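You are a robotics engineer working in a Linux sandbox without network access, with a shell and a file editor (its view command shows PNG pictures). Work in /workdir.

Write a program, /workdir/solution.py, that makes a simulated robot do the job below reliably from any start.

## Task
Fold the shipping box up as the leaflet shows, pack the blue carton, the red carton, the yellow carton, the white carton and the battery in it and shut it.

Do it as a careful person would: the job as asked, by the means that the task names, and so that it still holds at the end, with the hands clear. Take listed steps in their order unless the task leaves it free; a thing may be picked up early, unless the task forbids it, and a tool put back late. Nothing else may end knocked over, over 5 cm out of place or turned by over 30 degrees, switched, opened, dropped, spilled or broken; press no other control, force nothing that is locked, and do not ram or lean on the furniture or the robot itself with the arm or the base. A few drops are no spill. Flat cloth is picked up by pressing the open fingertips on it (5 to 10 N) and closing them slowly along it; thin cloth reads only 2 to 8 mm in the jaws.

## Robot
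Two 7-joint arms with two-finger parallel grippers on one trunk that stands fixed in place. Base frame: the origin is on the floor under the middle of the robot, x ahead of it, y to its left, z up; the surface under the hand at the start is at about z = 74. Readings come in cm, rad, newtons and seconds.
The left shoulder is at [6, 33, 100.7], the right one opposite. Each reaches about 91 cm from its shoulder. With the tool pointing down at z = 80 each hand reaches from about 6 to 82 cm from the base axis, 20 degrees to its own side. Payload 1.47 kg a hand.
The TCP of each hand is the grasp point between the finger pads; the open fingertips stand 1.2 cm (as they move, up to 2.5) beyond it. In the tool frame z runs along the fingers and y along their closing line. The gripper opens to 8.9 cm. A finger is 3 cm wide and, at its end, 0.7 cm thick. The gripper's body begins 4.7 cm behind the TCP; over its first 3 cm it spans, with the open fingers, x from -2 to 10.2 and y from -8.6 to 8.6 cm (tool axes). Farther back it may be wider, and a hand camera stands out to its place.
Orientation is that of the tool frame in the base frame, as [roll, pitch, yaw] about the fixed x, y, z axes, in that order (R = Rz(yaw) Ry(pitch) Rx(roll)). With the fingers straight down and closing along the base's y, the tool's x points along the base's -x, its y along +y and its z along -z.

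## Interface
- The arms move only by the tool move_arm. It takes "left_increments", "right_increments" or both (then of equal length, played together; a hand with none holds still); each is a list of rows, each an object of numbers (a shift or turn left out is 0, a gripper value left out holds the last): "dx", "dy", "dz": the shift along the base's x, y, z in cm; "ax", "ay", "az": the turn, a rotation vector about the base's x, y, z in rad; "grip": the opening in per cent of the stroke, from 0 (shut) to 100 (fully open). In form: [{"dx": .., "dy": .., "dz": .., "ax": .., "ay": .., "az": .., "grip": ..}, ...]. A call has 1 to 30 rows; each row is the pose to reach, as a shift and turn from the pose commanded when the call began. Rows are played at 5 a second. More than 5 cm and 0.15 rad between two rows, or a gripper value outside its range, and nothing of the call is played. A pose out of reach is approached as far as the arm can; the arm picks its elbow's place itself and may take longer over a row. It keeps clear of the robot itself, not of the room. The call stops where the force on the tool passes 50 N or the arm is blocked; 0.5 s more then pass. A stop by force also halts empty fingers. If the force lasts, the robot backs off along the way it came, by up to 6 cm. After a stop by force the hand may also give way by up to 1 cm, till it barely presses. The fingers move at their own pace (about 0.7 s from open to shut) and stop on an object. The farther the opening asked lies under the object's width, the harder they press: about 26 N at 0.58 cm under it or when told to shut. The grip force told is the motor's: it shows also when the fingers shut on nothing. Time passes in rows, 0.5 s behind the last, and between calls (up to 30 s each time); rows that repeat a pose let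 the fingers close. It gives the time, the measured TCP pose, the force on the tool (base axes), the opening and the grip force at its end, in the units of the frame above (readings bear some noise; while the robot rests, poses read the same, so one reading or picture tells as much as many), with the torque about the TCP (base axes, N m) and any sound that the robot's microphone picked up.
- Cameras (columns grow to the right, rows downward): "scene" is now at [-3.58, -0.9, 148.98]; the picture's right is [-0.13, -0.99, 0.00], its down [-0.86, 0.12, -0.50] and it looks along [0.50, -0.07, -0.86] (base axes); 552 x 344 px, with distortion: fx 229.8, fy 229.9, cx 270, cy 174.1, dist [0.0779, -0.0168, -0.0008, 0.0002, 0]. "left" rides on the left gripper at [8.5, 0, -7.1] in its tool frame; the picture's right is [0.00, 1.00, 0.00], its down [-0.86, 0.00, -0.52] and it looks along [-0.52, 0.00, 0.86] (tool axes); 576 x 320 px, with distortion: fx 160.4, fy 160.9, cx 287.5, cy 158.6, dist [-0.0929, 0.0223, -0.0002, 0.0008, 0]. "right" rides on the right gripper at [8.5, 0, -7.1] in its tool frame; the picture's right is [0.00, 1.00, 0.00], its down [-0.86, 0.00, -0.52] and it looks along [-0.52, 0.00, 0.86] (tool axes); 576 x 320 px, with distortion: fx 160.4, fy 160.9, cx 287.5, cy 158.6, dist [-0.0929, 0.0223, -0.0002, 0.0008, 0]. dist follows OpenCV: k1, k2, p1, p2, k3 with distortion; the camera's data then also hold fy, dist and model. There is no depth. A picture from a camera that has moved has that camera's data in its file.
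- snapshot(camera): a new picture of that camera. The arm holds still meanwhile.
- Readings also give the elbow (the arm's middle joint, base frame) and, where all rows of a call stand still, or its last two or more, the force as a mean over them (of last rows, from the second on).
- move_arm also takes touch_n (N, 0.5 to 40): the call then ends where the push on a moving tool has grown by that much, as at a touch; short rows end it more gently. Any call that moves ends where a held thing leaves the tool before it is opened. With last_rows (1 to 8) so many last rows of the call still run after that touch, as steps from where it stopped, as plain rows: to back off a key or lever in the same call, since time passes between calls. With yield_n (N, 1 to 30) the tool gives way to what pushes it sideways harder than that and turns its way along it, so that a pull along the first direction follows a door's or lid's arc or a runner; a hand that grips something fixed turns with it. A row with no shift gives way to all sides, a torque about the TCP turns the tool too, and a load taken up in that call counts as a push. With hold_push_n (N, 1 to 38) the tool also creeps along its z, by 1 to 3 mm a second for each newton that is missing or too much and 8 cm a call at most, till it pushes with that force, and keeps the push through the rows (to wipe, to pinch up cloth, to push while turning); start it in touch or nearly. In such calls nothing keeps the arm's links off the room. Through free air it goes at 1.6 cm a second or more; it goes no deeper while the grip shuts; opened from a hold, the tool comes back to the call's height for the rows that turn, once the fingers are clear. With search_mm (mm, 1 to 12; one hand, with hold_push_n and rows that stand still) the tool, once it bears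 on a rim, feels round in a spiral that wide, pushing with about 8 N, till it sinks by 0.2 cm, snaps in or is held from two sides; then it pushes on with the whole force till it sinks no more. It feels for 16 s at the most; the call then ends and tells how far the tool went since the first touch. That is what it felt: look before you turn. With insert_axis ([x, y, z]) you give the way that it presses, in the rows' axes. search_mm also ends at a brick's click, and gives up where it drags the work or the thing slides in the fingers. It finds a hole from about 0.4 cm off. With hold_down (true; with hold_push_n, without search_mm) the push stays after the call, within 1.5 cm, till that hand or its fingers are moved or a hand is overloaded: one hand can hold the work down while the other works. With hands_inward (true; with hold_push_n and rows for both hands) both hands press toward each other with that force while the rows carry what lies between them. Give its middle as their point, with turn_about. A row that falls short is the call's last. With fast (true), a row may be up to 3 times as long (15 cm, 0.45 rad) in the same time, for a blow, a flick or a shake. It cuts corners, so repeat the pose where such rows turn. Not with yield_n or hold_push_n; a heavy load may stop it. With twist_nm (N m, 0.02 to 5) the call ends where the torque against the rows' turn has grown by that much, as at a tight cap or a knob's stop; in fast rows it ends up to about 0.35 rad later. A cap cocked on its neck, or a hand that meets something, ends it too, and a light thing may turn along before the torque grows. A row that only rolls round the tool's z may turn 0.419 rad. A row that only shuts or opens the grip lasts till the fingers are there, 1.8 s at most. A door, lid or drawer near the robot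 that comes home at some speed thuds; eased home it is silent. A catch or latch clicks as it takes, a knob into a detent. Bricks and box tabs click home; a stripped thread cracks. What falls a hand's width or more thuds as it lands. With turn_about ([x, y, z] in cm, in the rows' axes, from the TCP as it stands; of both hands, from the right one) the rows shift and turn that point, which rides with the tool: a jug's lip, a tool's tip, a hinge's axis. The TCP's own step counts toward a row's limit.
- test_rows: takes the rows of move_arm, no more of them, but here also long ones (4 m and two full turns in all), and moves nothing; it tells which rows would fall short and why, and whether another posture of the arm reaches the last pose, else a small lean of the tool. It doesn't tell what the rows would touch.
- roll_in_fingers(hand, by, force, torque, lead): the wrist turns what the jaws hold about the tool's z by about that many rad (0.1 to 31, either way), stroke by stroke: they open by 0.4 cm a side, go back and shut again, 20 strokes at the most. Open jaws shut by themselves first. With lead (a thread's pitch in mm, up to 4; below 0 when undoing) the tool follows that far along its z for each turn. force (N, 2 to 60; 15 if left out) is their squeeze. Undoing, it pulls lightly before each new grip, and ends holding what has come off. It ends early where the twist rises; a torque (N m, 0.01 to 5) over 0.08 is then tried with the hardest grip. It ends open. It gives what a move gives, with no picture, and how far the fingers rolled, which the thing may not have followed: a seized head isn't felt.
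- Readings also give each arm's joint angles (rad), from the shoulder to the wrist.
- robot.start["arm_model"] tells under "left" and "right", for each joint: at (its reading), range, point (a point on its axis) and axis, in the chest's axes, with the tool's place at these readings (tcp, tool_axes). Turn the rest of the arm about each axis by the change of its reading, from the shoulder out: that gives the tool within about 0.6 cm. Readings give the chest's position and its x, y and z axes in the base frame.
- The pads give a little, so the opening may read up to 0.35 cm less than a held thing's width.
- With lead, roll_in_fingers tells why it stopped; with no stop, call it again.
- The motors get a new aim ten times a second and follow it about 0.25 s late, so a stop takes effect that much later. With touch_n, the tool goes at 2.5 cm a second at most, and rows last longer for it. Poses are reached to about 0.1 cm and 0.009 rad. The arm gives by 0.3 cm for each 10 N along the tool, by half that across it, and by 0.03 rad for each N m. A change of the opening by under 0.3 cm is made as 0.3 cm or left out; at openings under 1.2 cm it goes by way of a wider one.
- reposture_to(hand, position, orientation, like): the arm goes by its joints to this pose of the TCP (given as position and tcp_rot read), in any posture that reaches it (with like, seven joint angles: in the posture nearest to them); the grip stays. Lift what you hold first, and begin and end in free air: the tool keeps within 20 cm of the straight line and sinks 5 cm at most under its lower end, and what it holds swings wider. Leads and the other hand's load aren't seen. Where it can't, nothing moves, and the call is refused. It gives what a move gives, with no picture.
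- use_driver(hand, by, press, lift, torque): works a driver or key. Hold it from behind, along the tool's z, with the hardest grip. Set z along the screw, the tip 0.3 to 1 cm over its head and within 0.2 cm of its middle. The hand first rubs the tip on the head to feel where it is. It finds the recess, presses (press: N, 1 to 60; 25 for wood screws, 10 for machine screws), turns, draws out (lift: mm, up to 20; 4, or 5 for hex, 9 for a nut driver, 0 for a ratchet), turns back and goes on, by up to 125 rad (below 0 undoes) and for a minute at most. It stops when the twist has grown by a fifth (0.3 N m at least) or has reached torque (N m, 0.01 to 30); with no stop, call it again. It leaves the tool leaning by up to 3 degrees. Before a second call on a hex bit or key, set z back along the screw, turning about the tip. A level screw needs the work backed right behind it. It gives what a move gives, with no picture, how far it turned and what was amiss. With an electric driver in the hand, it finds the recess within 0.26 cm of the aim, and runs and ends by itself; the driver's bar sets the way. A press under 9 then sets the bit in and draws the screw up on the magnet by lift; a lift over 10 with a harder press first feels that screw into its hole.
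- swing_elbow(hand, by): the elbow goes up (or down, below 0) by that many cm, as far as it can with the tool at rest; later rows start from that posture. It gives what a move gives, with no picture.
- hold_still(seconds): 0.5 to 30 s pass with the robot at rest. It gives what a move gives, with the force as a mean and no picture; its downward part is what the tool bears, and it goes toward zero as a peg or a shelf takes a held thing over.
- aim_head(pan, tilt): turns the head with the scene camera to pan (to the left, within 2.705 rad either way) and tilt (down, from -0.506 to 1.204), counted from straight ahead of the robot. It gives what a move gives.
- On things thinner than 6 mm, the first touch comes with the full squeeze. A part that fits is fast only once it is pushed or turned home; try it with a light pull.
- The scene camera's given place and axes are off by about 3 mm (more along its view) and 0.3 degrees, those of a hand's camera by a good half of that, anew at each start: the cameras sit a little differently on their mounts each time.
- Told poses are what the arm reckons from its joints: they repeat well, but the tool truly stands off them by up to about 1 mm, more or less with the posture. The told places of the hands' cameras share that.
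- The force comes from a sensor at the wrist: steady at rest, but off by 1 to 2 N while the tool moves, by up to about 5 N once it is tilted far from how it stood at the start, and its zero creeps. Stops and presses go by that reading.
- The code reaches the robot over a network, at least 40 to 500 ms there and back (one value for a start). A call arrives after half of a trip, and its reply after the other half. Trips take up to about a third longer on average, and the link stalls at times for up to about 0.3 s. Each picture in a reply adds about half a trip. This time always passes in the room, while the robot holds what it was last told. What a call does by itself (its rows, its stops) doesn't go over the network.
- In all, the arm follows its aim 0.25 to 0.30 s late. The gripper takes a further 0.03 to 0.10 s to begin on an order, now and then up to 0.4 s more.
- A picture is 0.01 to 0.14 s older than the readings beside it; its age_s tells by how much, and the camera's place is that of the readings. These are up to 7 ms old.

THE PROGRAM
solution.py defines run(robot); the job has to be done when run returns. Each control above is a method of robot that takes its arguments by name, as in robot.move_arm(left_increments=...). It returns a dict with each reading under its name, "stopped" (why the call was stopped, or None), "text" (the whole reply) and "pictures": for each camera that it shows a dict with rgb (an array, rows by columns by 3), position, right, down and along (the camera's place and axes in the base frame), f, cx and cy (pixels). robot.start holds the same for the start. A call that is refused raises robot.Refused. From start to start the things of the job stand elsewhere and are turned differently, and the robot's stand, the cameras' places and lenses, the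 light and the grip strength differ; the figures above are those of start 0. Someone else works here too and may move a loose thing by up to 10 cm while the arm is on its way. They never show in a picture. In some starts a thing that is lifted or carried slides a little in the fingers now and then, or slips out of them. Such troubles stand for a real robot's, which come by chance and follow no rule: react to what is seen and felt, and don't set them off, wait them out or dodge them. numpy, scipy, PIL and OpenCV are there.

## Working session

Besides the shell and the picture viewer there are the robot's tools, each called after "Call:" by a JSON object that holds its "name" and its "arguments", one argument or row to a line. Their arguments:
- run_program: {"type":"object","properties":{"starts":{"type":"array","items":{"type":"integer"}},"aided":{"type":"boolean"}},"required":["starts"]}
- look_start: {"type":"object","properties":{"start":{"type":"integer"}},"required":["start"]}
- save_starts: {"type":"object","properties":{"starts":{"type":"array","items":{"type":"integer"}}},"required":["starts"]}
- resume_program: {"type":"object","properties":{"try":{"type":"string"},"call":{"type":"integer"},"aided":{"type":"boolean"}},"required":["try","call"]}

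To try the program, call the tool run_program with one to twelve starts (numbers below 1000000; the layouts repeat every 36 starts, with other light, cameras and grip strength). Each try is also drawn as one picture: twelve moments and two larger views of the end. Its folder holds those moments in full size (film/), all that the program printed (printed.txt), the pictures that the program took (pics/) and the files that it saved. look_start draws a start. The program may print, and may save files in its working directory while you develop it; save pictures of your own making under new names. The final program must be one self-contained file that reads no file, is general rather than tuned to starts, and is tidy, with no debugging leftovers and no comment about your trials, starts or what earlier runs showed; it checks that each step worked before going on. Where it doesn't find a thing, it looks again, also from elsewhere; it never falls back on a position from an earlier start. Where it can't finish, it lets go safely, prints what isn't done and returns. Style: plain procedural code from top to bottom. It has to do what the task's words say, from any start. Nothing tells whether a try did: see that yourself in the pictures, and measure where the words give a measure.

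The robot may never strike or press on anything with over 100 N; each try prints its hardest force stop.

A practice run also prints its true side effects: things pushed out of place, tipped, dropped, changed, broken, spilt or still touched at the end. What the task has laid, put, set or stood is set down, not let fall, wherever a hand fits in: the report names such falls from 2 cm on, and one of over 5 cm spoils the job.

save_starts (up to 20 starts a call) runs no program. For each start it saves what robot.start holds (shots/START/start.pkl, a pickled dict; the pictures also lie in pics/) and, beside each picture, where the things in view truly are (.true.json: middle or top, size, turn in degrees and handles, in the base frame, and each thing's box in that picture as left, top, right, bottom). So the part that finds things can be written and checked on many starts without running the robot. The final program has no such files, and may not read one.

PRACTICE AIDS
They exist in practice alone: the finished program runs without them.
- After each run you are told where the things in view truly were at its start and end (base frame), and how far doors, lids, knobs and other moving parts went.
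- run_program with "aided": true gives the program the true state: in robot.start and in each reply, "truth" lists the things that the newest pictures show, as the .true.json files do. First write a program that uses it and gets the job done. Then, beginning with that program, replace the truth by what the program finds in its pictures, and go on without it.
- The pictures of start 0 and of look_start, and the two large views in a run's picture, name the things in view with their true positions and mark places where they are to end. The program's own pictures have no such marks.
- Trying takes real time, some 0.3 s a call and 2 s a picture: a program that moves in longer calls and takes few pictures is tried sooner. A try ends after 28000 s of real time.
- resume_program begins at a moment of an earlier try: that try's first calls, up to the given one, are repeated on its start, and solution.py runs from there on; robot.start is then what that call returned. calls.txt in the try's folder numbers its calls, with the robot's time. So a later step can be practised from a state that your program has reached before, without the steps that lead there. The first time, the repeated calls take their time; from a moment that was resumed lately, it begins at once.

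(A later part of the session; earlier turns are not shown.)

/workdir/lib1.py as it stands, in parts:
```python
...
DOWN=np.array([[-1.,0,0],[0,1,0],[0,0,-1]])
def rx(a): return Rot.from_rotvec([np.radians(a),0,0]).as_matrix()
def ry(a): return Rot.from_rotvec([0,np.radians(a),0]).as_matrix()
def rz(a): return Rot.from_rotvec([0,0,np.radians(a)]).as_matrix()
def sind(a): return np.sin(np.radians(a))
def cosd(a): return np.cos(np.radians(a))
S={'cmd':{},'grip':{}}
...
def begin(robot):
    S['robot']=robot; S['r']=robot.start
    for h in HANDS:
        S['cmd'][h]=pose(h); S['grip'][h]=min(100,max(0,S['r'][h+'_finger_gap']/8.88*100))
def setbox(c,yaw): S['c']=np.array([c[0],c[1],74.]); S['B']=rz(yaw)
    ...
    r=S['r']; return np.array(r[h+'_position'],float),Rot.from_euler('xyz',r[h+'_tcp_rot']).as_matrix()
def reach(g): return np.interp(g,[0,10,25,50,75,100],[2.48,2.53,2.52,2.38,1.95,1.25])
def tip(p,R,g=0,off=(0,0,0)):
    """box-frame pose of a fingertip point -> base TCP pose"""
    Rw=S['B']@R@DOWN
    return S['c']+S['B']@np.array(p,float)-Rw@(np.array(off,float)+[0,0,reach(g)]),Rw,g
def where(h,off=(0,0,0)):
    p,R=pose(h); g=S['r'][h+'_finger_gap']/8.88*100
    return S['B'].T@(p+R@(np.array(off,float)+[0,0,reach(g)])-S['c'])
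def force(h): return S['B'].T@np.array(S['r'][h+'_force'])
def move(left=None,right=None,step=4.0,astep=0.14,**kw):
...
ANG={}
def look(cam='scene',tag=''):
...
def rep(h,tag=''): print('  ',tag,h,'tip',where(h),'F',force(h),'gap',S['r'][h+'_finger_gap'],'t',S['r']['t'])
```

```bash
cd /workdir; cat lib1.py > solution.py; cat >> solution.py <<'E'
def probe(h,xy,R,g,z0=1.6):
    move(**{h:tip((*xy,z0),R,g)})
    move(**{h:tip((*xy,-0.6),R,g)},step=0.1,touch_n=2)
    out=[]
    for k in range(6):
        p,Rr=S['cmd'][h]; r=move(**{h:[(p-[0,0,0.08],Rr,g)]*3})
        out.append((r[h+'_position'][2]-74,r[h+'_force'][2]))
        if r[h+'_force'][2]>5: break
    print('   ',' '.join('%.2f/%.1f'%o for o in out))
    move(**{h:tip((*xy,2),R,g)})
def run(robot):
    begin(robot); setbox((49.65,-0.7),-20)
    move(left=(np.array([40,40,105.]),DOWN,100),right=tip((10,-22,8),np.eye(3),100))
    for g in (100,75,50,25,10,0):
        move(right=tip((10,-22,3),np.eye(3),g)); print('grip',g,S['r']['right_finger_gap']); probe('right',(10,-22),np.eye(3),g)
    for a in (5,10,20,30,45,60):
        move(right=tip((10,-22,3),rx(a),0)); print('rx',a); probe('right',(10,-22),rx(a),0)
    for a in (-10,-20,-30,-45,-60):
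        move(right=tip((10,-22,3),ry(a)@rz(180*0),0)); print('ry',a); 
        if a>-35: probe('right',(10,-22),ry(a),0,2.2)
        else: break
    move(right=tip((10,-22,5),np.eye(3),0)); move(right=tip((0,0,5),np.eye(3),0)); print('card'); probe('right',(0,0),np.eye(3),0)
E
```

```text
(no output)
```

Call:
{"name": "run_program", "arguments": {
  "starts": [0],
  "aided": true
}}

```text
start 0: the program ran to its end; ended at 194 s after 116 calls; force stops 0; side effects: none; picture: runs/008_start0/film.png
truly, at the start (base frame, cm): shipping box middle [49.6, -0.7, 74.1], turned -110.0 degrees; carton middle [34.0, -27.5, 75.0], turned 50.0 degrees; shipping box inside top [49.8, -0.8, 74.3], turned -110.0 degrees; carton middle [34.1, 25.7, 75.0], turned 94.0 degrees; carton middle [39.5, -17.0, 74.9], turned -122.0 degrees; carton middle [69.1, 29.6, 75.0], turned 41.0 degrees; battery middle [63.7, 18.6, 74.8], turned -58.0 degrees; shipping box left front ear middle [44.4, 13.5, 74.1], turned to -0.0 degrees (shut 90.0, open 0.0); shipping box left side middle [53.6, 10.2, 74.1], turned to 0.0 degrees (shut 90.0, open 0.0); polish bottle middle [39.2, 37.0, 78.4], turned -90.0 degrees; shipping box right side middle [45.7, -11.6, 74.1], turned to 0.0 degrees (shut 90.0, open 0.0); shipping box right front ear middle [36.5, -8.3, 74.1], turned to -0.0 degrees (shut 90.0, open 0.0); shipping box right back ear middle [54.6, -14.8, 74.1], turned to 0.0 degrees (shut 90.0, open 0.0); shipping box left back ear middle [62.5, 6.9, 74.1], turned to 0.0 degrees (shut 90.0, open 0.0); duster middle [54.8, 41.1, 76.0], its own corners [[48.4, 48.3, 76.8], [53.5, 40.3, 74.1], [51.8, 35.9, 75.9], [60.0, 49.0, 74.1]], 26% lying open; shipping box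 front wall middle [40.6, 2.6, 74.1], turned to -0.0 degrees (shut 90.0, open 0.0)
truly, at the end (base frame, cm): shipping box middle [49.6, -0.7, 74.1], turned -110.0 degrees; carton middle [34.0, -27.5, 75.0], turned 50.0 degrees; shipping box inside top [49.8, -0.8, 74.3], turned -110.0 degrees; carton middle [34.1, 25.7, 75.0], turned 94.0 degrees; carton middle [39.5, -17.0, 74.9], turned -122.0 degrees; carton middle [69.1, 29.6, 75.0], turned 41.0 degrees; battery middle [63.7, 18.6, 74.8], turned -58.0 degrees; shipping box back wall middle [58.6, -4.0, 74.2], turned to 0.0 degrees (shut 90.0, open 0.0); shipping box front wall middle [40.6, 2.6, 74.2], turned to 0.0 degrees (shut 90.0, open 0.0); shipping box left side middle [53.6, 10.2, 74.2], turned to 0.0 degrees (shut 90.0, open 0.0); shipping box right side middle [45.7, -11.6, 74.2], turned to 0.0 degrees (shut 90.0, open 0.0); shipping box wall top middle [38.1, 3.5, 74.2], turned to -0.0 degrees (shut 90.0, open 0.0); shipping box left back ear middle [62.5, 6.9, 74.2], turned to 0.0 degrees (shut 90.0, open 0.0); shipping box right back ear middle [54.7, -14.8, 74.2], turned to 0.0 degrees (shut 90.0, open 0.0); shipping box left front ear middle [44.4, 13.5, 74.2], turned to 0.0 degrees (shut 90.0, open 0.0); shipping box inner wall middle [35.5, 4.4, 74.2], turned to -0.0 degrees (shut 90.0, open 0.0)
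truly, parts that move: shipping box left front ear turns from 90 (shut) to 0 (open) degrees: -0 at the start, -0 to -0 on the way, 0 at the end; shipping box left side turns from 90 (shut) to 0 (open) degrees: 0 at the start, 0 to 0 on the way, 0 at the end; shipping box right side turns from 90 (shut) to 0 (open) degrees: 0 at the start, 0 to 0 on the way, 0 at the end; shipping box right front ear turns from 90 (shut) to 0 (open) degrees: -0 at the start, -0 to -0 on the way, 0 at the end; shipping box right back ear turns from 90 (shut) to 0 (open) degrees: 0 at the start, 0 to 0 on the way, 0 at the end; shipping box left back ear turns from 90 (shut) to 0 (open) degrees: 0 at the start, 0 to 0 on the way, 0 at the end; shipping box front wall turns from 90 (shut) to 0 (open) degrees: -0 at the start, -0 to -0 on the way, 0 at the end; shipping box right lid wing turns from 90 (shut) to 0 (open) degrees: 0 at the start, 0 to 0 on the way, 0 at the end
grip 100 8.88
    1.23/2.5 1.23/2.9 1.22/5.4
grip 75 6.68
    1.96/2.5 1.95/4.9 1.95/4.6 1.98/5.8
grip 50 4.44
    2.37/2.4 2.37/2.4 2.36/4.8 2.36/7.1
grip 25 2.2
    2.53/2.4 2.53/4.8 2.53/5.1
grip 10 0.84
    2.51/2.6 2.51/4.9 2.51/4.9 2.51/7.1
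grip 0 0.0
    2.44/2.2 2.44/5.1
rx 5
    2.50/2.4 2.49/4.8 2.49/4.7 2.49/7.2
rx 10
    2.48/2.3 2.48/4.4 2.48/4.5 2.48/7.0
rx 20
    2.43/2.4 2.43/5.3
rx 30
    2.34/2.5 2.34/5.2
rx 45
    2.11/2.4 2.11/5.0 2.11/5.1
rx 60
    2.57/2.3 2.57/3.1 2.55/4.8 2.53/7.2
ry -10
    2.65/2.4 2.65/5.1
ry -20
    2.80/2.7 2.80/5.7
ry -30
    2.83/2.5 2.83/5.2
ry -45
card
    2.77/2.1 2.77/2.4 2.77/4.1 2.76/6.5
```

```bash
cd /workdir; sed -i 's/\[2.48,2.53,2.52,2.38,1.95,1.25\]/[2.45,2.51,2.53,2.37,1.96,1.23]/' lib1.py; cat lib1.py > solution.py; cat >> solution.py <<'E'
def touch(h,xy,R,g,off,z0=0.6,f=1.5):
    move(**{h:tip((*xy,z0),R,g,off)})
    move(**{h:tip((*xy,-0.6),R,g,off)},step=0.1,touch_n=2)
    for k in range(4):
        p,Rr=S['cmd'][h]; r=move(**{h:[(p-[0,0,0.08],Rr,g)]*2})
        if r[h+'_force'][2]>f: break
    print('  touch',where(h,off),force(h))
    return where(h,off)[2]
def run(robot):
    begin(robot); setbox((49.65,-0.7),-20)
    RL=rx(-30); RR=rx(12); g=60; off=(0,-g*0.0444,0)
    move(left=tip((0,6,6),RL),right=tip((0,-15,6),RR,g,off))
    z=touch('right',(0,-15),RR,g,off); move(right=tip((0,-15,1),RR,g,off))
    touch('left',(0,6),RL,0,(0,0,0),1)
    p,R=S['cmd']['left']; move(left=(p-[0,0,0.4],R,0)); rep('left')
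    z=touch('right',(0,-15),RR,g,off)
    z+=0.02
    for v in (-14.3,-14.1,-14.0,-13.9,-13.8,-13.7,-13.6,-13.5):
        move(right=tip((0,v,z),RR,g,off)); print(v,where('right',off),force('right'),force('left'))
        if force('right')[1]<-2.5: break
    look('right')
    r=-9.15-v
    for a in (5,10,20,35,50):
        move(right=tip((0,-9.15-r*cosd(a),z+r*sind(a)),RR,g,off),step=0.2); print(a,where('right',off),force('right'),force('left'))
        look('right')
    move(right=tip((0,-15,z+r*sind(a)),RR,g,off),step=0.5);look('right')
E
```

```text
(no output)
```

Call:
{"name": "run_program", "arguments": {
  "starts": [0],
  "aided": true
}}

```text
start 0: the program ran to its end; ended at 35 s after 31 calls; force stops 0; side effects: order box is still touched; picture: runs/009_start0/film.png
truly, at the start (base frame, cm): shipping box middle [49.6, -0.7, 74.1], turned -110.0 degrees; carton middle [34.0, -27.5, 75.0], turned 50.0 degrees; shipping box inside top [49.8, -0.8, 74.3], turned -110.0 degrees; carton middle [34.1, 25.7, 75.0], turned 94.0 degrees; carton middle [39.5, -17.0, 74.9], turned -122.0 degrees; carton middle [69.1, 29.6, 75.0], turned 41.0 degrees; battery middle [63.7, 18.6, 74.8], turned -58.0 degrees; shipping box left front ear middle [44.4, 13.5, 74.1], turned to -0.0 degrees (shut 90.0, open 0.0); shipping box left side middle [53.6, 10.2, 74.1], turned to 0.0 degrees (shut 90.0, open 0.0); polish bottle middle [39.2, 37.0, 78.4], turned -90.0 degrees; shipping box right side middle [45.7, -11.6, 74.1], turned to 0.0 degrees (shut 90.0, open 0.0); shipping box right front ear middle [36.5, -8.3, 74.1], turned to -0.0 degrees (shut 90.0, open 0.0); shipping box right back ear middle [54.6, -14.8, 74.1], turned to 0.0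 degrees (shut 90.0, open 0.0); shipping box left back ear middle [62.5, 6.9, 74.1], turned to 0.0 degrees (shut 90.0, open 0.0); duster middle [54.8, 41.1, 76.0], its own corners [[48.4, 48.3, 76.8], [53.5, 40.3, 74.1], [51.8, 35.9, 75.9], [60.0, 49.0, 74.1]], 26% lying open; shipping box front wall middle [40.6, 2.6, 74.1], turned to -0.0 degrees (shut 90.0, open 0.0)
truly, at the end (base frame, cm): shipping box middle [50.0, 0.0, 74.1], turned -110.0 degrees; carton middle [34.0, -27.5, 75.0], turned 50.0 degrees; shipping box inside top [50.1, -0.1, 74.3], turned -110.0 degrees; carton middle [34.1, 25.7, 75.0], turned 94.0 degrees; carton middle [39.5, -17.0, 74.9], turned -122.0 degrees; carton middle [69.1, 29.6, 75.0], turned 41.0 degrees; battery middle [63.7, 18.6, 74.8], turned -58.0 degrees; shipping box left side middle [53.9, 10.8, 74.2], turned to 0.7 degrees (shut 90.0, open 0.0); shipping box right side middle [46.0, -10.9, 74.2], turned to 0.6 degrees (shut 90.0, open 0.0); shipping box left back ear middle [62.9, 7.5, 74.2], turned to 0.1 degrees (shut 90.0, open 0.0); shipping box left front ear middle [44.8, 14.2, 74.2], turned to 0.0 degrees (shut 90.0, open 0.0); shipping box right back ear middle [54.9, -14.2, 74.2], turned to 0.8 degrees (shut 90.0, open 0.0); shipping box front wall middle [41.0, 3.3, 74.2], turned to 0.0 degrees (shut 90.0, open 0.0); shipping box right front ear middle [36.8, -7.5, 74.2], turned to 0.1 degrees (shut 90.0, open 0.0); shipping box back wall middle [59.0, -3.3, 74.2], turned to 0.0 degrees (shut 90.0, open 0.0); shipping box wall top middle [38.4, 4.2, 74.2], turned to -0.0 degrees (shut 90.0, open 0.0)
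truly, parts that move: shipping box left front ear turns from 90 (shut) to 0 (open) degrees: -0 at the start, -0 to -0 on the way, 0 at the end; shipping box left side turns from 90 (shut) to 0 (open) degrees: 0 at the start, 0 to 5.6 on the way, 0.7 at the end; shipping box right side turns from 90 (shut) to 0 (open) degrees: 0 at the start, 0 to 13.4 on the way, 0.6 at the end; shipping box right front ear turns from 90 (shut) to 0 (open) degrees: -0 at the start, -0 to 0.1 on the way, 0.1 at the end; shipping box right back ear turns from 90 (shut) to 0 (open) degrees: 0 at the start, 0 to 0.8 on the way, 0.8 at the end; shipping box left back ear turns from 90 (shut) to 0 (open) degrees: 0 at the start, 0 to 0.1 on the way, 0.1 at the end; shipping box front wall turns from 90 (shut) to 0 (open) degrees: -0 at the start, -0 to 0.1 on the way, 0 at the end; shipping box back wall turns from 90 (shut) to 0 (open) degrees: -0 at the start, -0 to 1.7 on the way, 0 at the end
  touch [  0.04 -15.02   0.12] [-0.69 -0.15  2.6 ]
  touch [0.01 6.01 0.44] [-0.41 -0.04  2.6 ]
    left tip [0.01 6.01 0.38] F [-2.91  0.96  8.5 ] gap 0.0 t 13.1
  touch [ -0.03 -15.05   0.14] [-0.24 -0.51  2.7 ]
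-14.3 [  0.01 -14.24   0.13] [-0.15 -0.16  0.4 ] [-0.11 -0.57  2.6 ]
-14.1 [ -0.03 -14.01   0.13] [-0.16  0.15  0.1 ] [-0.11 -0.57  2.5 ]
-14.0 [ -0.02 -14.03   0.13] [0.19 0.07 0.  ] [-0.39 -0.68  2.6 ]
-13.9 [ -0.03 -13.97   0.13] [ 0.09 -1.14  0.3 ] [-0.44 -0.26  2.6 ]
-13.8 [  0.01 -13.87   0.14] [-0.45 -1.97  0.1 ] [-0.18  0.79  2.6 ]
-13.7 [  0.01 -13.84   0.15] [ 0.42 -2.61 -0.1 ] [-0.15  1.01  2.3 ]
  [right] : box[49.7, -0.6, 74.1] -20 tilt 0 rs=-0 ls=0 rbe=0 rfe=0 lbe=0 lfe=0 bw=0 fw=0 wt=-0
5 [ -0.03 -13.72   0.54] [ 0.39 -2.52 -0.8 ] [-0.44  1.22  3.  ]
  [right] : box[49.7, -0.5, 74.2] -20 tilt 1 rs=2 ls=1 rbe=0 rfe=0 lbe=0 lfe=0 bw=0 fw=0 wt=-0
10 [ -0.05 -13.68   0.94] [ 1.07 -2.06 -1.2 ] [-0.86  1.49  3.7 ]
  [right] : box[49.7, -0.5, 74.4] -20 tilt 1 rs=3 ls=1 rbe=0 rfe=0 lbe=0 lfe=0 bw=0 fw=0 wt=-0
20 [ -0.03 -13.57   1.67] [ 0.14 -3.89 -1.1 ] [-1.23  2.21  4.7 ]
  [right] : box[49.8, -0.4, 74.6] -20 tilt 3 rs=4 ls=3 rbe=0 rfe=0 lbe=0 lfe=0 bw=1 fw=0 wt=-0
35 [ -0.02 -13.25   2.69] [ 0.07 -7.21 -0.9 ] [-1.53  3.91  6.5 ]
  [right] : box[49.8, -0.3, 74.9] -20 tilt 5 rs=8 ls=5 rbe=0 rfe=0 lbe=0 lfe=0 bw=1 fw=0 wt=-0
50 [  0.04 -12.6    3.51] [-0.22 -9.34 -0.8 ] [-0.39  4.86  7.1 ]
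  [right] : box[50.0, 0.1, 75.0] -20 tilt 6 rs=13 ls=6 rbe=0 rfe=0 lbe=0 lfe=0 bw=2 fw=0 wt=-0
  [right] : box[50.0, 0.0, 74.1] -20 tilt 0 ls=1 rs=1 lbe=0 lfe=0 rbe=1 fw=0 rfe=0 bw=0 wt=-0
```

```bash
cd /workdir; cat >> lib1.py <<'E'
def touch(h,xy,R,g,off=(0,0,0),z0=0.6,f=1.5):
    move(**{h:tip((*xy,z0),R,g,off)})
    move(**{h:tip((*xy,-0.6),R,g,off)},step=0.1,touch_n=2)
    for k in range(4):
        p,Rr=S['cmd'][h]; r=move(**{h:[(p-[0,0,0.08],Rr,g)]*2})
        if r[h+'_force'][2]>f: break
    print('  touch',h,where(h,off),force(h))
    return where(h,off)[2]
E
cat lib1.py > solution.py; cat >> solution.py <<'E'
def run(robot):
    begin(robot); setbox((49.65,-0.7),-20)
    RL=rx(-40); RR=rx(12); g=60; off=(0,-g*0.0444,0)
    move(left=tip((0,1,6),RL),right=tip((0,-15,6),RR,g,off))
    z=touch('right',(0,-15),RR,g,off)+0.02; move(right=tip((0,-15,1),RR,g,off))
    move(left=tip((0,1,1),RL));move(left=tip((0,1,-0.1),RL),step=0.2); rep('left')
    move(right=tip((0,-15,z),RR,g,off))
    for v in (-14.1,-13.9,-13.8,-13.7,-13.6,-13.5):
        move(right=tip((0,v,z),RR,g,off)); print(v,where('right',off),force('right'),force('left'))
        if force('right')[1]<-2.5: break
    r=-9.15-v
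    for a in (10,20,30,40,50,60):
        move(right=tip((0,-9.15-r*cosd(a),z+r*sind(a)),rx(12+a/3),g,off),step=0.2); print(a,where('right',off),force('right'),force('left'))
        look('right')
    move(right=tip((0,-16,z+r*sind(a)),rx(30),g,off),step=0.5);look('right','released')
    RR=rx(35)
    move(right=tip((0,-16,4),RR,0))
    move(right=tip((0,-15,1.0),RR,0))
    for amax in (75,90,105,120,140,160):
        def at(a): return tip((0,-9.15-3.5*cosd(a)-0.5*sind(a),0.15+3.5*sind(a)-0.5*cosd(a)),rx(35),0)
        move(right=[at(a) for a in np.linspace(30,amax,10)]); rep('right',amax); look('right','held'); 
        move(right=[at(a) for a in np.linspace(amax,30,10)]); look('right','released')
    robot.hold_still(seconds=20); look('right','later')
E
```

```text
(no output)
```

Call:
{"name": "run_program", "arguments": {
  "starts": [0],
  "aided": true
}}

```text
start 0: the program ran to its end; ended at 91 s after 54 calls; force stops 0; side effects: order box is still touched; picture: runs/010_start0/film.png
truly, at the start (base frame, cm): shipping box middle [49.6, -0.7, 74.1], turned -110.0 degrees; carton middle [34.0, -27.5, 75.0], turned 50.0 degrees; shipping box inside top [49.8, -0.8, 74.3], turned -110.0 degrees; carton middle [34.1, 25.7, 75.0], turned 94.0 degrees; carton middle [39.5, -17.0, 74.9], turned -122.0 degrees; carton middle [69.1, 29.6, 75.0], turned 41.0 degrees; battery middle [63.7, 18.6, 74.8], turned -58.0 degrees; shipping box left front ear middle [44.4, 13.5, 74.1], turned to -0.0 degrees (shut 90.0, open 0.0); shipping box left side middle [53.6, 10.2, 74.1], turned to 0.0 degrees (shut 90.0, open 0.0); polish bottle middle [39.2, 37.0, 78.4], turned -90.0 degrees; shipping box right side middle [45.7, -11.6, 74.1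], turned to 0.0 degrees (shut 90.0, open 0.0); shipping box right front ear middle [36.5, -8.3, 74.1], turned to -0.0 degrees (shut 90.0, open 0.0); shipping box right back ear middle [54.6, -14.8, 74.1], turned to 0.0 degrees (shut 90.0, open 0.0); shipping box left back ear middle [62.5, 6.9, 74.1], turned to 0.0 degrees (shut 90.0, open 0.0); duster middle [54.8, 41.1, 76.0], its own corners [[48.4, 48.3, 76.8], [53.5, 40.3, 74.1], [51.8, 35.9, 75.9], [60.0, 49.0, 74.1]], 26% lying open; shipping box front wall middle [40.6, 2.6, 74.1], turned to -0.0 degrees (shut 90.0, open 0.0)
truly, at the end (base frame, cm): shipping box middle [49.7, -0.8, 74.1], turned -110.0 degrees; carton middle [34.0, -27.5, 75.0], turned 50.0 degrees; shipping box inside top [49.9, -0.8, 74.3], turned -110.0 degrees; carton middle [34.1, 25.7, 75.0], turned 94.0 degrees; carton middle [39.5, -17.0, 74.9], turned -122.0 degrees; carton middle [69.1, 29.6, 75.0], turned 41.0 degrees; battery middle [63.7, 18.6, 74.8], turned -58.0 degrees; shipping box right side middle [45.7, -11.6, 74.1], turned to 0.0 degrees (shut 90.0, open 0.0); shipping box left side middle [53.6, 10.1, 74.1], turned to 0.0 degrees (shut 90.0, open 0.0); shipping box back wall middle [58.7, -4.0, 74.1], turned to 0.0 degrees (shut 90.0, open 0.0); shipping box front wall middle [40.7, 2.5, 74.1], turned to 0.0 degrees (shut 90.0, open 0.0); shipping box right back ear middle [54.7, -14.9, 74.2], turned to 0.0 degrees (shut 90.0, open 0.0); shipping box right front ear middle [36.6, -8.3, 74.2], turned to 0.0 degrees (shut 90.0, open 0.0); shipping box wall top middle [38.1, 3.4, 74.2], turned to -0.0 degrees (shut 90.0, open 0.0); shipping box left back ear middle [62.6, 6.8, 74.2], turned to 0.0 degrees (shut 90.0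, open 0.0); shipping box left front ear middle [44.5, 13.4, 74.2], turned to -0.0 degrees (shut 90.0, open 0.0)
truly, parts that move: shipping box left front ear turns from 90 (shut) to 0 (open) degrees: -0 at the start, -0 to -0 on the way, -0 at the end; shipping box left side turns from 90 (shut) to 0 (open) degrees: 0 at the start, 0 to 0 on the way, 0 at the end; shipping box right side turns from 90 (shut) to 0 (open) degrees: 0 at the start, 0 to 0 on the way, 0 at the end; shipping box right front ear turns from 90 (shut) to 0 (open) degrees: -0 at the start, -0 to -0 on the way, 0 at the end; shipping box right back ear turns from 90 (shut) to 0 (open) degrees: 0 at the start, 0 to 0.1 on the way, 0 at the end; shipping box left back ear turns from 90 (shut) to 0 (open) degrees: 0 at the start, 0 to 0 on the way, 0 at the end; shipping box front wall turns from 90 (shut) to 0 (open) degrees: -0 at the start, -0 to -0 on the way, 0 at the end; shipping box back wall turns from 90 (shut) to 0 (open) degrees: -0 at the start, -0 to -0 on the way, 0 at the end
 -13.15   2.46] [-0.32 -0.01  0.2 ] [-4.13  1.69 11.6 ]
  [right] : box[49.7, -0.8, 74.1] -20 tilt 0 rs=0 ls=0 bw=0 fw=0 rbe=0 rfe=0 wt=-0 lbe=0 lfe=0
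40 [ -0.02 -12.67   3.03] [ 0.02  0.54 -0.1 ] [-3.71  1.42 11.4 ]
  [right] : box[49.7, -0.8, 74.1] -20 tilt 0 rs=0 ls=0 bw=0 fw=0 rbe=0 rfe=0 wt=-0 lbe=0 lfe=0
50 [ -0.01 -12.13   3.62] [0.15 0.16 0.4 ] [-3.66  1.86 11.3 ]
  [right] : box[49.7, -0.8, 74.1] -20 tilt 0 rs=0 ls=0 bw=0 fw=0 rbe=0 rfe=0 wt=-0 lbe=0 lfe=0
60 [  0.02 -11.49   4.07] [ 0.06  0.13 -0.3 ] [-3.29  1.14 10.9 ]
  [right] : box[49.7, -0.8, 74.1] -20 tilt 0 rs=0 ls=0 bw=0 fw=0 rbe=0 rfe=0 wt=-0 lbe=0 lfe=0
  [right] released: box[49.7, -0.8, 74.1] -20 tilt 0 rs=0 ls=0 bw=0 fw=0 rbe=0 rfe=0 wt=-0 lbe=0 lfe=0
   75 right tip [  0.01 -10.58   3.43] F [ 0.13 -0.06 -0.3 ] gap 0.0 t 35.7
  [right] held: box[49.7, -0.8, 74.1] -20 tilt 0 rs=0 ls=0 bw=0 fw=0 rbe=0 rfe=0 wt=-0 lbe=0 lfe=0
  [right] released: box[49.7, -0.8, 74.1] -20 tilt 0 rs=0 ls=0 bw=0 rbe=0 fw=0 rfe=0 wt=-0 lbe=0 lfe=-0
   90 right tip [ 0.07 -9.66  3.69] F [ 0.25  0.2  -0.2 ] gap 0.0 t 41.9
  [right] held: box[49.7, -0.8, 74.1] -20 tilt 0 rs=0 ls=0 bw=0 fw=0 rbe=0 rfe=0 wt=-0 lbe=0 lfe=-0
  [right] released: box[49.7, -0.8, 74.1] -20 tilt 0 rs=0 ls=0 bw=0 rbe=0 fw=0 rfe=0 wt=-0 lbe=0 lfe=-0
   105 right tip [ 0.   -8.78  3.7 ] F [ 0.09  0.35 -0.4 ] gap 0.0 t 48.0
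  [right] held: box[49.7, -0.8, 74.1] -20 tilt 0 rs=0 ls=0 bw=0 fw=0 rbe=0 rfe=0 wt=-0 lbe=0 lfe=-0
  [right] released: box[49.7, -0.8, 74.1] -20 tilt 0 rs=0 ls=0 bw=0 fw=0 rbe=0 rfe=0 wt=-0 lbe=0 lfe=-0
   120 right tip [ 0.01 -7.8   3.5 ] F [0.15 0.16 0.2 ] gap 0.0 t 54.2
  [right] held: box[49.7, -0.8, 74.1] -20 tilt 0 rs=0 ls=0 bw=0 fw=0 rbe=0 rfe=0 wt=-0 lbe=0 lfe=-0
  [right] released: box[49.7, -0.8, 74.1] -20 tilt 0 rs=0 ls=0 bw=0 rbe=0 fw=0 rfe=0 wt=-0 lbe=0 lfe=-0
   140 right tip [ 0.03 -6.8   2.82] F [ 0.03  0.22 -0.2 ] gap 0.0 t 60.4
  [right] held: box[49.7, -0.8, 74.1] -20 tilt 0 rs=0 ls=0 bw=0 fw=0 rbe=0 rfe=0 wt=-0 lbe=0 lfe=-0
  [right] released: box[49.7, -0.8, 74.1] -20 tilt 0 rs=0 ls=0 bw=0 fw=0 rbe=0 rfe=0 wt=-0 lbe=0 lfe=-0
   160 right tip [ 0.04 -6.05  1.84] F [ 0.38  0.14 -0.2 ] gap 0.0 t 66.6
  [right] held: box[49.7, -0.8, 74.1] -20 tilt 0 rs=0 ls=0 bw=0 fw=0 rbe=0 rfe=0 wt=-0 lbe=0 lfe=-0
  [right] released: box[49.7, -0.8, 74.1] -20 tilt 0 rs=0 ls=0 bw=0 rbe=0 fw=0 rfe=0 wt=-0 lbe=0 lfe=-0
  [right] later: box[49.7, -0.8, 74.1] -20 tilt 0 rs=0 ls=0 bw=0 fw=0 rbe=0 rfe=0 wt=-0 lbe=0 lfe=-0
```

```bash
cd /workdir; head -20 runs/010_start0/printed.txt
```

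```text
  touch right [ -0.01 -15.     0.1 ] [-0.38 -0.14  2.7 ]
    left tip [0.06 0.93 0.44] F [-4.58  2.06 11.8 ] gap 0.0 t 10.9
-14.1 [  0.04 -14.15   0.16] [0.06 0.13 0.  ] [-4.67  2.02 11.9 ]
-13.9 [  0.04 -13.98   0.27] [-0.73 -0.91  1.9 ] [-4.16  1.78 11.5 ]
-13.8 [  0.05 -13.96   0.28] [-0.32 -2.03  2.8 ] [-4.29  1.84 11.6 ]
-13.7 [  0.07 -13.89   0.27] [-0.71 -3.02  4.2 ] [-4.26  1.75 11.5 ]
10 [  0.   -13.66   0.94] [ 0.09  0.03 -0.1 ] [-3.94  1.76 11.2 ]
  [right] : box[49.7, -0.7, 74.1] -20 tilt 0 rs=0 ls=0 bw=0 rbe=0 fw=0 rfe=0 wt=-0 lbe=0 lfe=0
20 [  0.01 -13.46   1.71] [ 0.22 -0.03  0.  ] [-4.19  1.56 11.7 ]
  [right] : box[49.7, -0.7, 74.1] -20 tilt 0 rs=0 ls=0 bw=0 fw=0 rbe=0 rfe=0 wt=-0 lbe=0 lfe=0
30 [ -0.03 -13.15   2.46] [-0.32 -0.01  0.2 ] [-4.13  1.69 11.6 ]
  [right] : box[49.7, -0.8, 74.1] -20 tilt 0 rs=0 ls=0 bw=0 fw=0 rbe=0 rfe=0 wt=-0 lbe=0 lfe=0
40 [ -0.02 -12.67   3.03] [ 0.02  0.54 -0.1 ] [-3.71  1.42 11.4 ]
  [right] : box[49.7, -0.8, 74.1] -20 tilt 0 rs=0 ls=0 bw=0 fw=0 rbe=0 rfe=0 wt=-0 lbe=0 lfe=0
50 [ -0.01 -12.13   3.62] [0.15 0.16 0.4 ] [-3.66  1.86 11.3 ]
  [right] : box[49.7, -0.8, 74.1] -20 tilt 0 rs=0 ls=0 bw=0 fw=0 rbe=0 rfe=0 wt=-0 lbe=0 lfe=0
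60 [  0.02 -11.49   4.07] [ 0.06  0.13 -0.3 ] [-3.29  1.14 10.9 ]
  [right] : box[49.7, -0.8, 74.1] -20 tilt 0 rs=0 ls=0 bw=0 fw=0 rbe=0 rfe=0 wt=-0 lbe=0 lfe=0
  [right] released: box[49.7, -0.8, 74.1] -20 tilt 0 rs=0 ls=0 bw=0 fw=0 rbe=0 rfe=0 wt=-0 lbe=0 lfe=0
   75 right tip [  0.01 -10.58   3.43] F [ 0.13 -0.06 -0.3 ] gap 0.0 t 35.7
```

View /workdir/runs/010_start0/film.png

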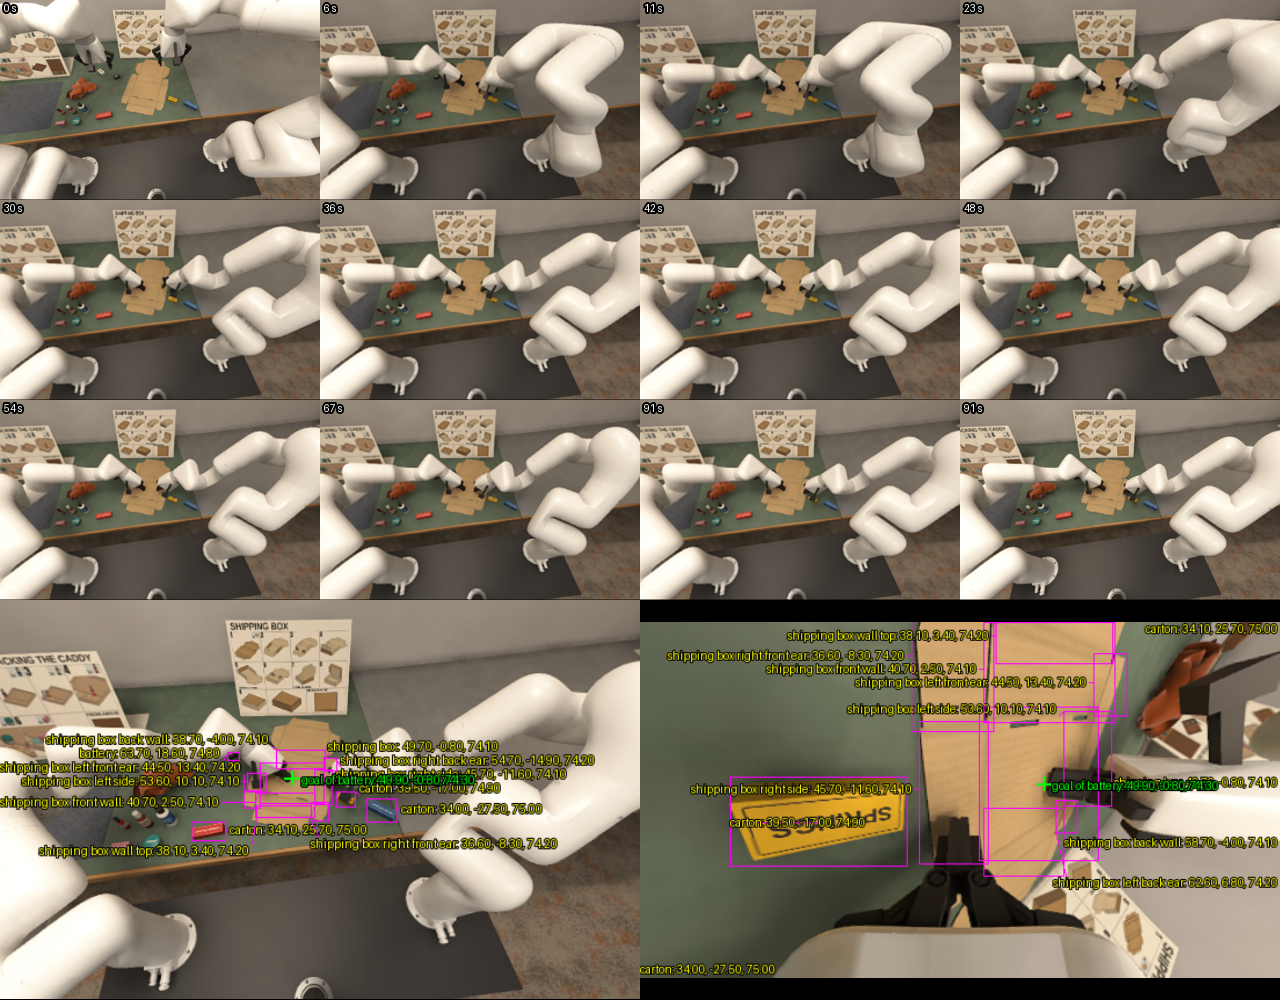

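```bash
cd /workdir; cat lib1.py > solution.py; cat >> solution.py <<'E'
def run(robot):
    begin(robot); setbox((49.65,-0.7),-20)
    RL=rx(-40); RR=rx(9); g=70; off=(0,-g*0.0444,0)
    move(left=tip((0,1,6),RL),right=tip((0,-15,6),RR,g,off))
    z=touch('right',(0,-14.6),RR,g,off)-0.06
    move(left=tip((0,1,1),RL));move(left=tip((0,1,-0.1),RL),step=0.2); rep('left')
    move(right=tip((0,-14.6,z),RR,g,off)); rep('right')
    for v in (-14.3,-14.1,-13.9,-13.8,-13.7,-13.6,-13.5):
        move(right=tip((0,v,z),RR,g,off)); print(v,where('right',off),force('right'),force('left'))
        if force('right')[1]<-4.5: break
    r=-9.15-v
    for a in (5,10,20,30,40,50,60):
        move(right=tip((0,-9.15-r*cosd(a),0.1+r*sind(a)),rx(9+a/3),g,off),step=0.2); print(a,where('right',off),force('right'),force('left'))
        look('right')
    move(right=tip((0,-16,z+r*sind(a)),rx(30),g,off),step=0.5);look('right','released')
    if ANG['right side']<5: return
    RR=rx(35)
    move(right=tip((0,-17,4),RR,0))
    move(right=tip((0,-16,0.8),RR,0))
    for amax in (75,90,105,120,140,160):
        def at(a): return tip((0,-9.15-3.8*cosd(a)-0.5*sind(a),max(0.6,0.15+3.8*sind(a)-0.5*cosd(a))),rx(35),0)
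        move(right=[at(a) for a in np.linspace(20,amax,10)]); rep('right',amax); look('right','held'); 
        move(right=[at(a) for a in np.linspace(amax,20,10)]); look('right','released')
    robot.hold_still(seconds=20); look('right','later')
E
```

```text
(no output)
```

Call:
{"name": "run_program", "arguments": {
  "starts": [0],
  "aided": true
}}

```text
start 0: the program ran to its end; ended at 33 s after 29 calls; force stops 0; side effects: order box is still touched; picture: runs/011_start0/film.png
truly, at the start (base frame, cm): shipping box middle [49.6, -0.7, 74.1], turned -110.0 degrees; carton middle [34.0, -27.5, 75.0], turned 50.0 degrees; shipping box inside top [49.8, -0.8, 74.3], turned -110.0 degrees; carton middle [34.1, 25.7, 75.0], turned 94.0 degrees; carton middle [39.5, -17.0, 74.9], turned -122.0 degrees; carton middle [69.1, 29.6, 75.0], turned 41.0 degrees; battery middle [63.7, 18.6, 74.8], turned -58.0 degrees; shipping box left front ear middle [44.4, 13.5, 74.1], turned to -0.0 degrees (shut 90.0, open 0.0); shipping box left side middle [53.6, 10.2, 74.1], turned to 0.0 degrees (shut 90.0, open 0.0); polish bottle middle [39.2, 37.0, 78.4], turned -90.0 degrees; shipping box right side middle [45.7, -11.6, 74.1], turned to 0.0 degrees (shut 90.0, open 0.0); shipping box right front ear middle [36.5, -8.3, 74.1], turned to -0.0 degrees (shut 90.0, open 0.0); shipping box right back ear middle [54.6, -14.8, 74.1], turned to 0.0 degrees (shut 90.0, open 0.0); shipping box left back ear middle [62.5, 6.9, 74.1], turned to 0.0 degrees (shut 90.0, open 0.0); duster middle [54.8, 41.1, 76.0], its own corners [[48.4, 48.3, 76.8], [53.5, 40.3, 74.1], [51.8, 35.9, 75.9], [60.0, 49.0, 74.1]], 26% lying open; shipping box front wall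 middle [40.6, 2.6, 74.1], turned to -0.0 degrees (shut 90.0, open 0.0)
truly, at the end (base frame, cm): shipping box middle [49.7, -0.7, 74.1], turned -110.0 degrees; carton middle [34.0, -27.5, 75.0], turned 50.0 degrees; shipping box inside top [49.9, -0.8, 74.3], turned -110.0 degrees; carton middle [34.1, 25.7, 75.0], turned 94.0 degrees; carton middle [39.5, -17.0, 74.9], turned -122.0 degrees; carton middle [69.1, 29.6, 75.0], turned 41.0 degrees; battery middle [63.7, 18.6, 74.8], turned -58.0 degrees; shipping box right side middle [45.8, -11.6, 74.1], turned to 0.0 degrees (shut 90.0, open 0.0); shipping box left side middle [53.7, 10.2, 74.1], turned to 0.0 degrees (shut 90.0, open 0.0); shipping box back wall middle [58.7, -4.0, 74.1], turned to 0.0 degrees (shut 90.0, open 0.0); shipping box front wall middle [40.7, 2.6, 74.1], turned to 0.0 degrees (shut 90.0, open 0.0); shipping box right back ear middle [54.8, -14.8, 74.2], turned to 0.0 degrees (shut 90.0, open 0.0); shipping box right front ear middle [36.6, -8.2, 74.2], turned to 0.0 degrees (shut 90.0, open 0.0); shipping box wall top middle [38.2, 3.5, 74.2], turned to -0.0 degrees (shut 90.0, open 0.0); shipping box left back ear middle [62.6, 6.9, 74.2], turned to 0.0 degrees (shut 90.0, open 0.0); shipping box left front ear middle [44.5, 13.5, 74.2], turned to -0.0 degrees (shut 90.0, open 0.0)
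truly, parts that move: shipping box left front ear turns from 90 (shut) to 0 (open) degrees: -0 at the start, -0 to -0 on the way, -0 at the end; shipping box left side turns from 90 (shut) to 0 (open) degrees: 0 at the start, 0 to 0 on the way, 0 at the end; shipping box right side turns from 90 (shut) to 0 (open) degrees: 0 at the start, 0 to 8.2 on the way, 0 at the end; shipping box right front ear turns from 90 (shut) to 0 (open) degrees: -0 at the start, -0 to -0 on the way, 0 at the end; shipping box right back ear turns from 90 (shut) to 0 (open) degrees: 0 at the start, 0 to 0 on the way, 0 at the end; shipping box left back ear turns from 90 (shut) to 0 (open) degrees: 0 at the start, 0 to 0 on the way, 0 at the end; shipping box front wall turns from 90 (shut) to 0 (open) degrees: -0 at the start, -0 to -0 on the way, 0 at the end; shipping box back wall turns from 90 (shut) to 0 (open) degrees: -0 at the start, -0 to -0 on the way, 0 at the end
  touch right [  0.01 -14.61   0.09] [-0.47 -0.17  3.1 ]
    left tip [0.03 0.99 0.43] F [-4.61  1.84 11.7 ] gap 0.0 t 9.8
    right tip [  0.02 -11.54   0.58] F [0.05 0.44 2.4 ] gap 6.29 t 10.8
-14.3 [ -0.09 -14.27   0.12] [-0.23  0.34  0.  ] [-4.55  1.96 11.7 ]
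-14.1 [ -0.02 -14.14   0.09] [ 0.13 -0.06  0.3 ] [-4.1   1.91 11.5 ]
-13.9 [ -0.   -13.99   0.11] [ 0.57 -1.28 -0.1 ] [-4.55  1.96 11.7 ]
-13.8 [ -0.   -13.95   0.11] [ 1.49 -3.5   0.4 ] [-4.42  1.9  11.6 ]
-13.7 [  0.   -13.95   0.09] [-0.42 -4.41  1.5 ] [-4.2   2.19 11.6 ]
-13.6 [ -0.   -13.93   0.1 ] [-0.57 -5.74  2.3 ] [-4.1   1.91 11.4 ]
5 [  0.05 -13.85   0.44] [ 0.27 -5.12 -0.8 ] [-3.8   2.55 11.4 ]
  [right] : box[49.7, -0.7, 74.1] -20 tilt 0 rs=4 ls=0 rbe=0 bw=0 rfe=0 fw=0 wt=-0 lbe=0 lfe=0
10 [  0.05 -13.82   0.83] [ 1.8  -4.66 -1.9 ] [-3.73  2.37 11.4 ]
  [right] : box[49.7, -0.7, 74.1] -20 tilt 0 rs=8 ls=0 rbe=0 bw=0 rfe=0 fw=0 wt=-0 lbe=0 lfe=0
20 [  0.02 -13.32   1.72] [0.03 0.22 0.2 ] [-3.36  2.5  11.5 ]
  [right] : box[49.7, -0.7, 74.1] -20 tilt 0 rs=0 ls=0 bw=0 fw=0 rbe=0 rfe=0 wt=-0 lbe=0 lfe=0
30 [ -0.04 -13.02   2.38] [0.41 0.04 0.  ] [-3.44  2.15 11.4 ]
  [right] : box[49.7, -0.7, 74.1] -20 tilt 0 rs=0 ls=0 bw=0 fw=0 rbe=0 rfe=0 wt=-0 lbe=0 lfe=0
40 [ -0.04 -12.55   3.02] [ 0.18  0.38 -0.2 ] [-3.13  2.16 11.1 ]
  [right] : box[49.7, -0.7, 74.1] -20 tilt 0 rs=0 ls=0 bw=0 fw=0 rfe=0 rbe=0 wt=-0 lbe=0 lfe=0
50 [ -0.06 -12.04   3.58] [ 0.35 -0.09 -0.1 ] [-3.32  2.41 11.4 ]
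  [right] : box[49.7, -0.7, 74.1] -20 tilt 0 rs=0 ls=0 bw=0 fw=0 rbe=0 rfe=0 wt=-0 lbe=0 lfe=0
60 [ -0.07 -11.44   3.99] [ 0.21  0.29 -0.4 ] [-3.22  2.13 11.3 ]
  [right] : box[49.7, -0.7, 74.1] -20 tilt 0 rs=0 ls=0 bw=0 fw=0 rbe=0 rfe=0 wt=-0 lbe=0 lfe=0
  [right] released: box[49.7, -0.7, 74.1] -20 tilt 0 rs=0 ls=0 bw=0 fw=0 rbe=0 rfe=0 wt=-0 lbe=0 lfe=-0
```

```bash
cd /workdir; cat runs/011_start0/printed.txt | cut -c1-110 | head -30
```

```text
  touch right [  0.01 -14.61   0.09] [-0.47 -0.17  3.1 ]
    left tip [0.03 0.99 0.43] F [-4.61  1.84 11.7 ] gap 0.0 t 9.8
    right tip [  0.02 -11.54   0.58] F [0.05 0.44 2.4 ] gap 6.29 t 10.8
-14.3 [ -0.09 -14.27   0.12] [-0.23  0.34  0.  ] [-4.55  1.96 11.7 ]
-14.1 [ -0.02 -14.14   0.09] [ 0.13 -0.06  0.3 ] [-4.1   1.91 11.5 ]
-13.9 [ -0.   -13.99   0.11] [ 0.57 -1.28 -0.1 ] [-4.55  1.96 11.7 ]
-13.8 [ -0.   -13.95   0.11] [ 1.49 -3.5   0.4 ] [-4.42  1.9  11.6 ]
-13.7 [  0.   -13.95   0.09] [-0.42 -4.41  1.5 ] [-4.2   2.19 11.6 ]
-13.6 [ -0.   -13.93   0.1 ] [-0.57 -5.74  2.3 ] [-4.1   1.91 11.4 ]
5 [  0.05 -13.85   0.44] [ 0.27 -5.12 -0.8 ] [-3.8   2.55 11.4 ]
  [right] : box[49.7, -0.7, 74.1] -20 tilt 0 rs=4 ls=0 rbe=0 bw=0 rfe=0 fw=0 wt=-0 lbe=0 lfe=0
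10 [  0.05 -13.82   0.83] [ 1.8  -4.66 -1.9 ] [-3.73  2.37 11.4 ]
  [right] : box[49.7, -0.7, 74.1] -20 tilt 0 rs=8 ls=0 rbe=0 bw=0 rfe=0 fw=0 wt=-0 lbe=0 lfe=0
20 [  0.02 -13.32   1.72] [0.03 0.22 0.2 ] [-3.36  2.5  11.5 ]
  [right] : box[49.7, -0.7, 74.1] -20 tilt 0 rs=0 ls=0 bw=0 fw=0 rbe=0 rfe=0 wt=-0 lbe=0 lfe=0
30 [ -0.04 -13.02   2.38] [0.41 0.04 0.  ] [-3.44  2.15 11.4 ]
  [right] : box[49.7, -0.7, 74.1] -20 tilt 0 rs=0 ls=0 bw=0 fw=0 rbe=0 rfe=0 wt=-0 lbe=0 lfe=0
40 [ -0.04 -12.55   3.02] [ 0.18  0.38 -0.2 ] [-3.13  2.16 11.1 ]
  [right] : box[49.7, -0.7, 74.1] -20 tilt 0 rs=0 ls=0 bw=0 fw=0 rfe=0 rbe=0 wt=-0 lbe=0 lfe=0
50 [ -0.06 -12.04   3.58] [ 0.35 -0.09 -0.1 ] [-3.32  2.41 11.4 ]
  [right] : box[49.7, -0.7, 74.1] -20 tilt 0 rs=0 ls=0 bw=0 fw=0 rbe=0 rfe=0 wt=-0 lbe=0 lfe=0
60 [ -0.07 -11.44   3.99] [ 0.21  0.29 -0.4 ] [-3.22  2.13 11.3 ]
  [right] : box[49.7, -0.7, 74.1] -20 tilt 0 rs=0 ls=0 bw=0 fw=0 rbe=0 rfe=0 wt=-0 lbe=0 lfe=0
  [right] released: box[49.7, -0.7, 74.1] -20 tilt 0 rs=0 ls=0 bw=0 fw=0 rbe=0 rfe=0 wt=-0 lbe=0 lfe=-0
```

```bash
cd /workdir; python3 - <<'E'
s=open('solution.py').read()
s=s.replace("tip((0,1,-0.1),RL)","tip((0,1,-0.55),RL)").replace("(-14.3,-14.1,-13.9,-13.8,-13.7,-13.6,-13.5)","(-14.1,-13.8,-13.6,-13.4,-13.3,-13.2,-13.1,-13.0)").replace("<-4.5","<-9.5").replace("(5,10,20,30,40,50,60)","(5,10,15,20,25,30,40,50,60)").replace("0.1+r*sind(a))","0.05+r*sind(a))")
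open('solution.py','w').write(s)
s=open('lib1.py').read()
E
```

```text
(no output)
```

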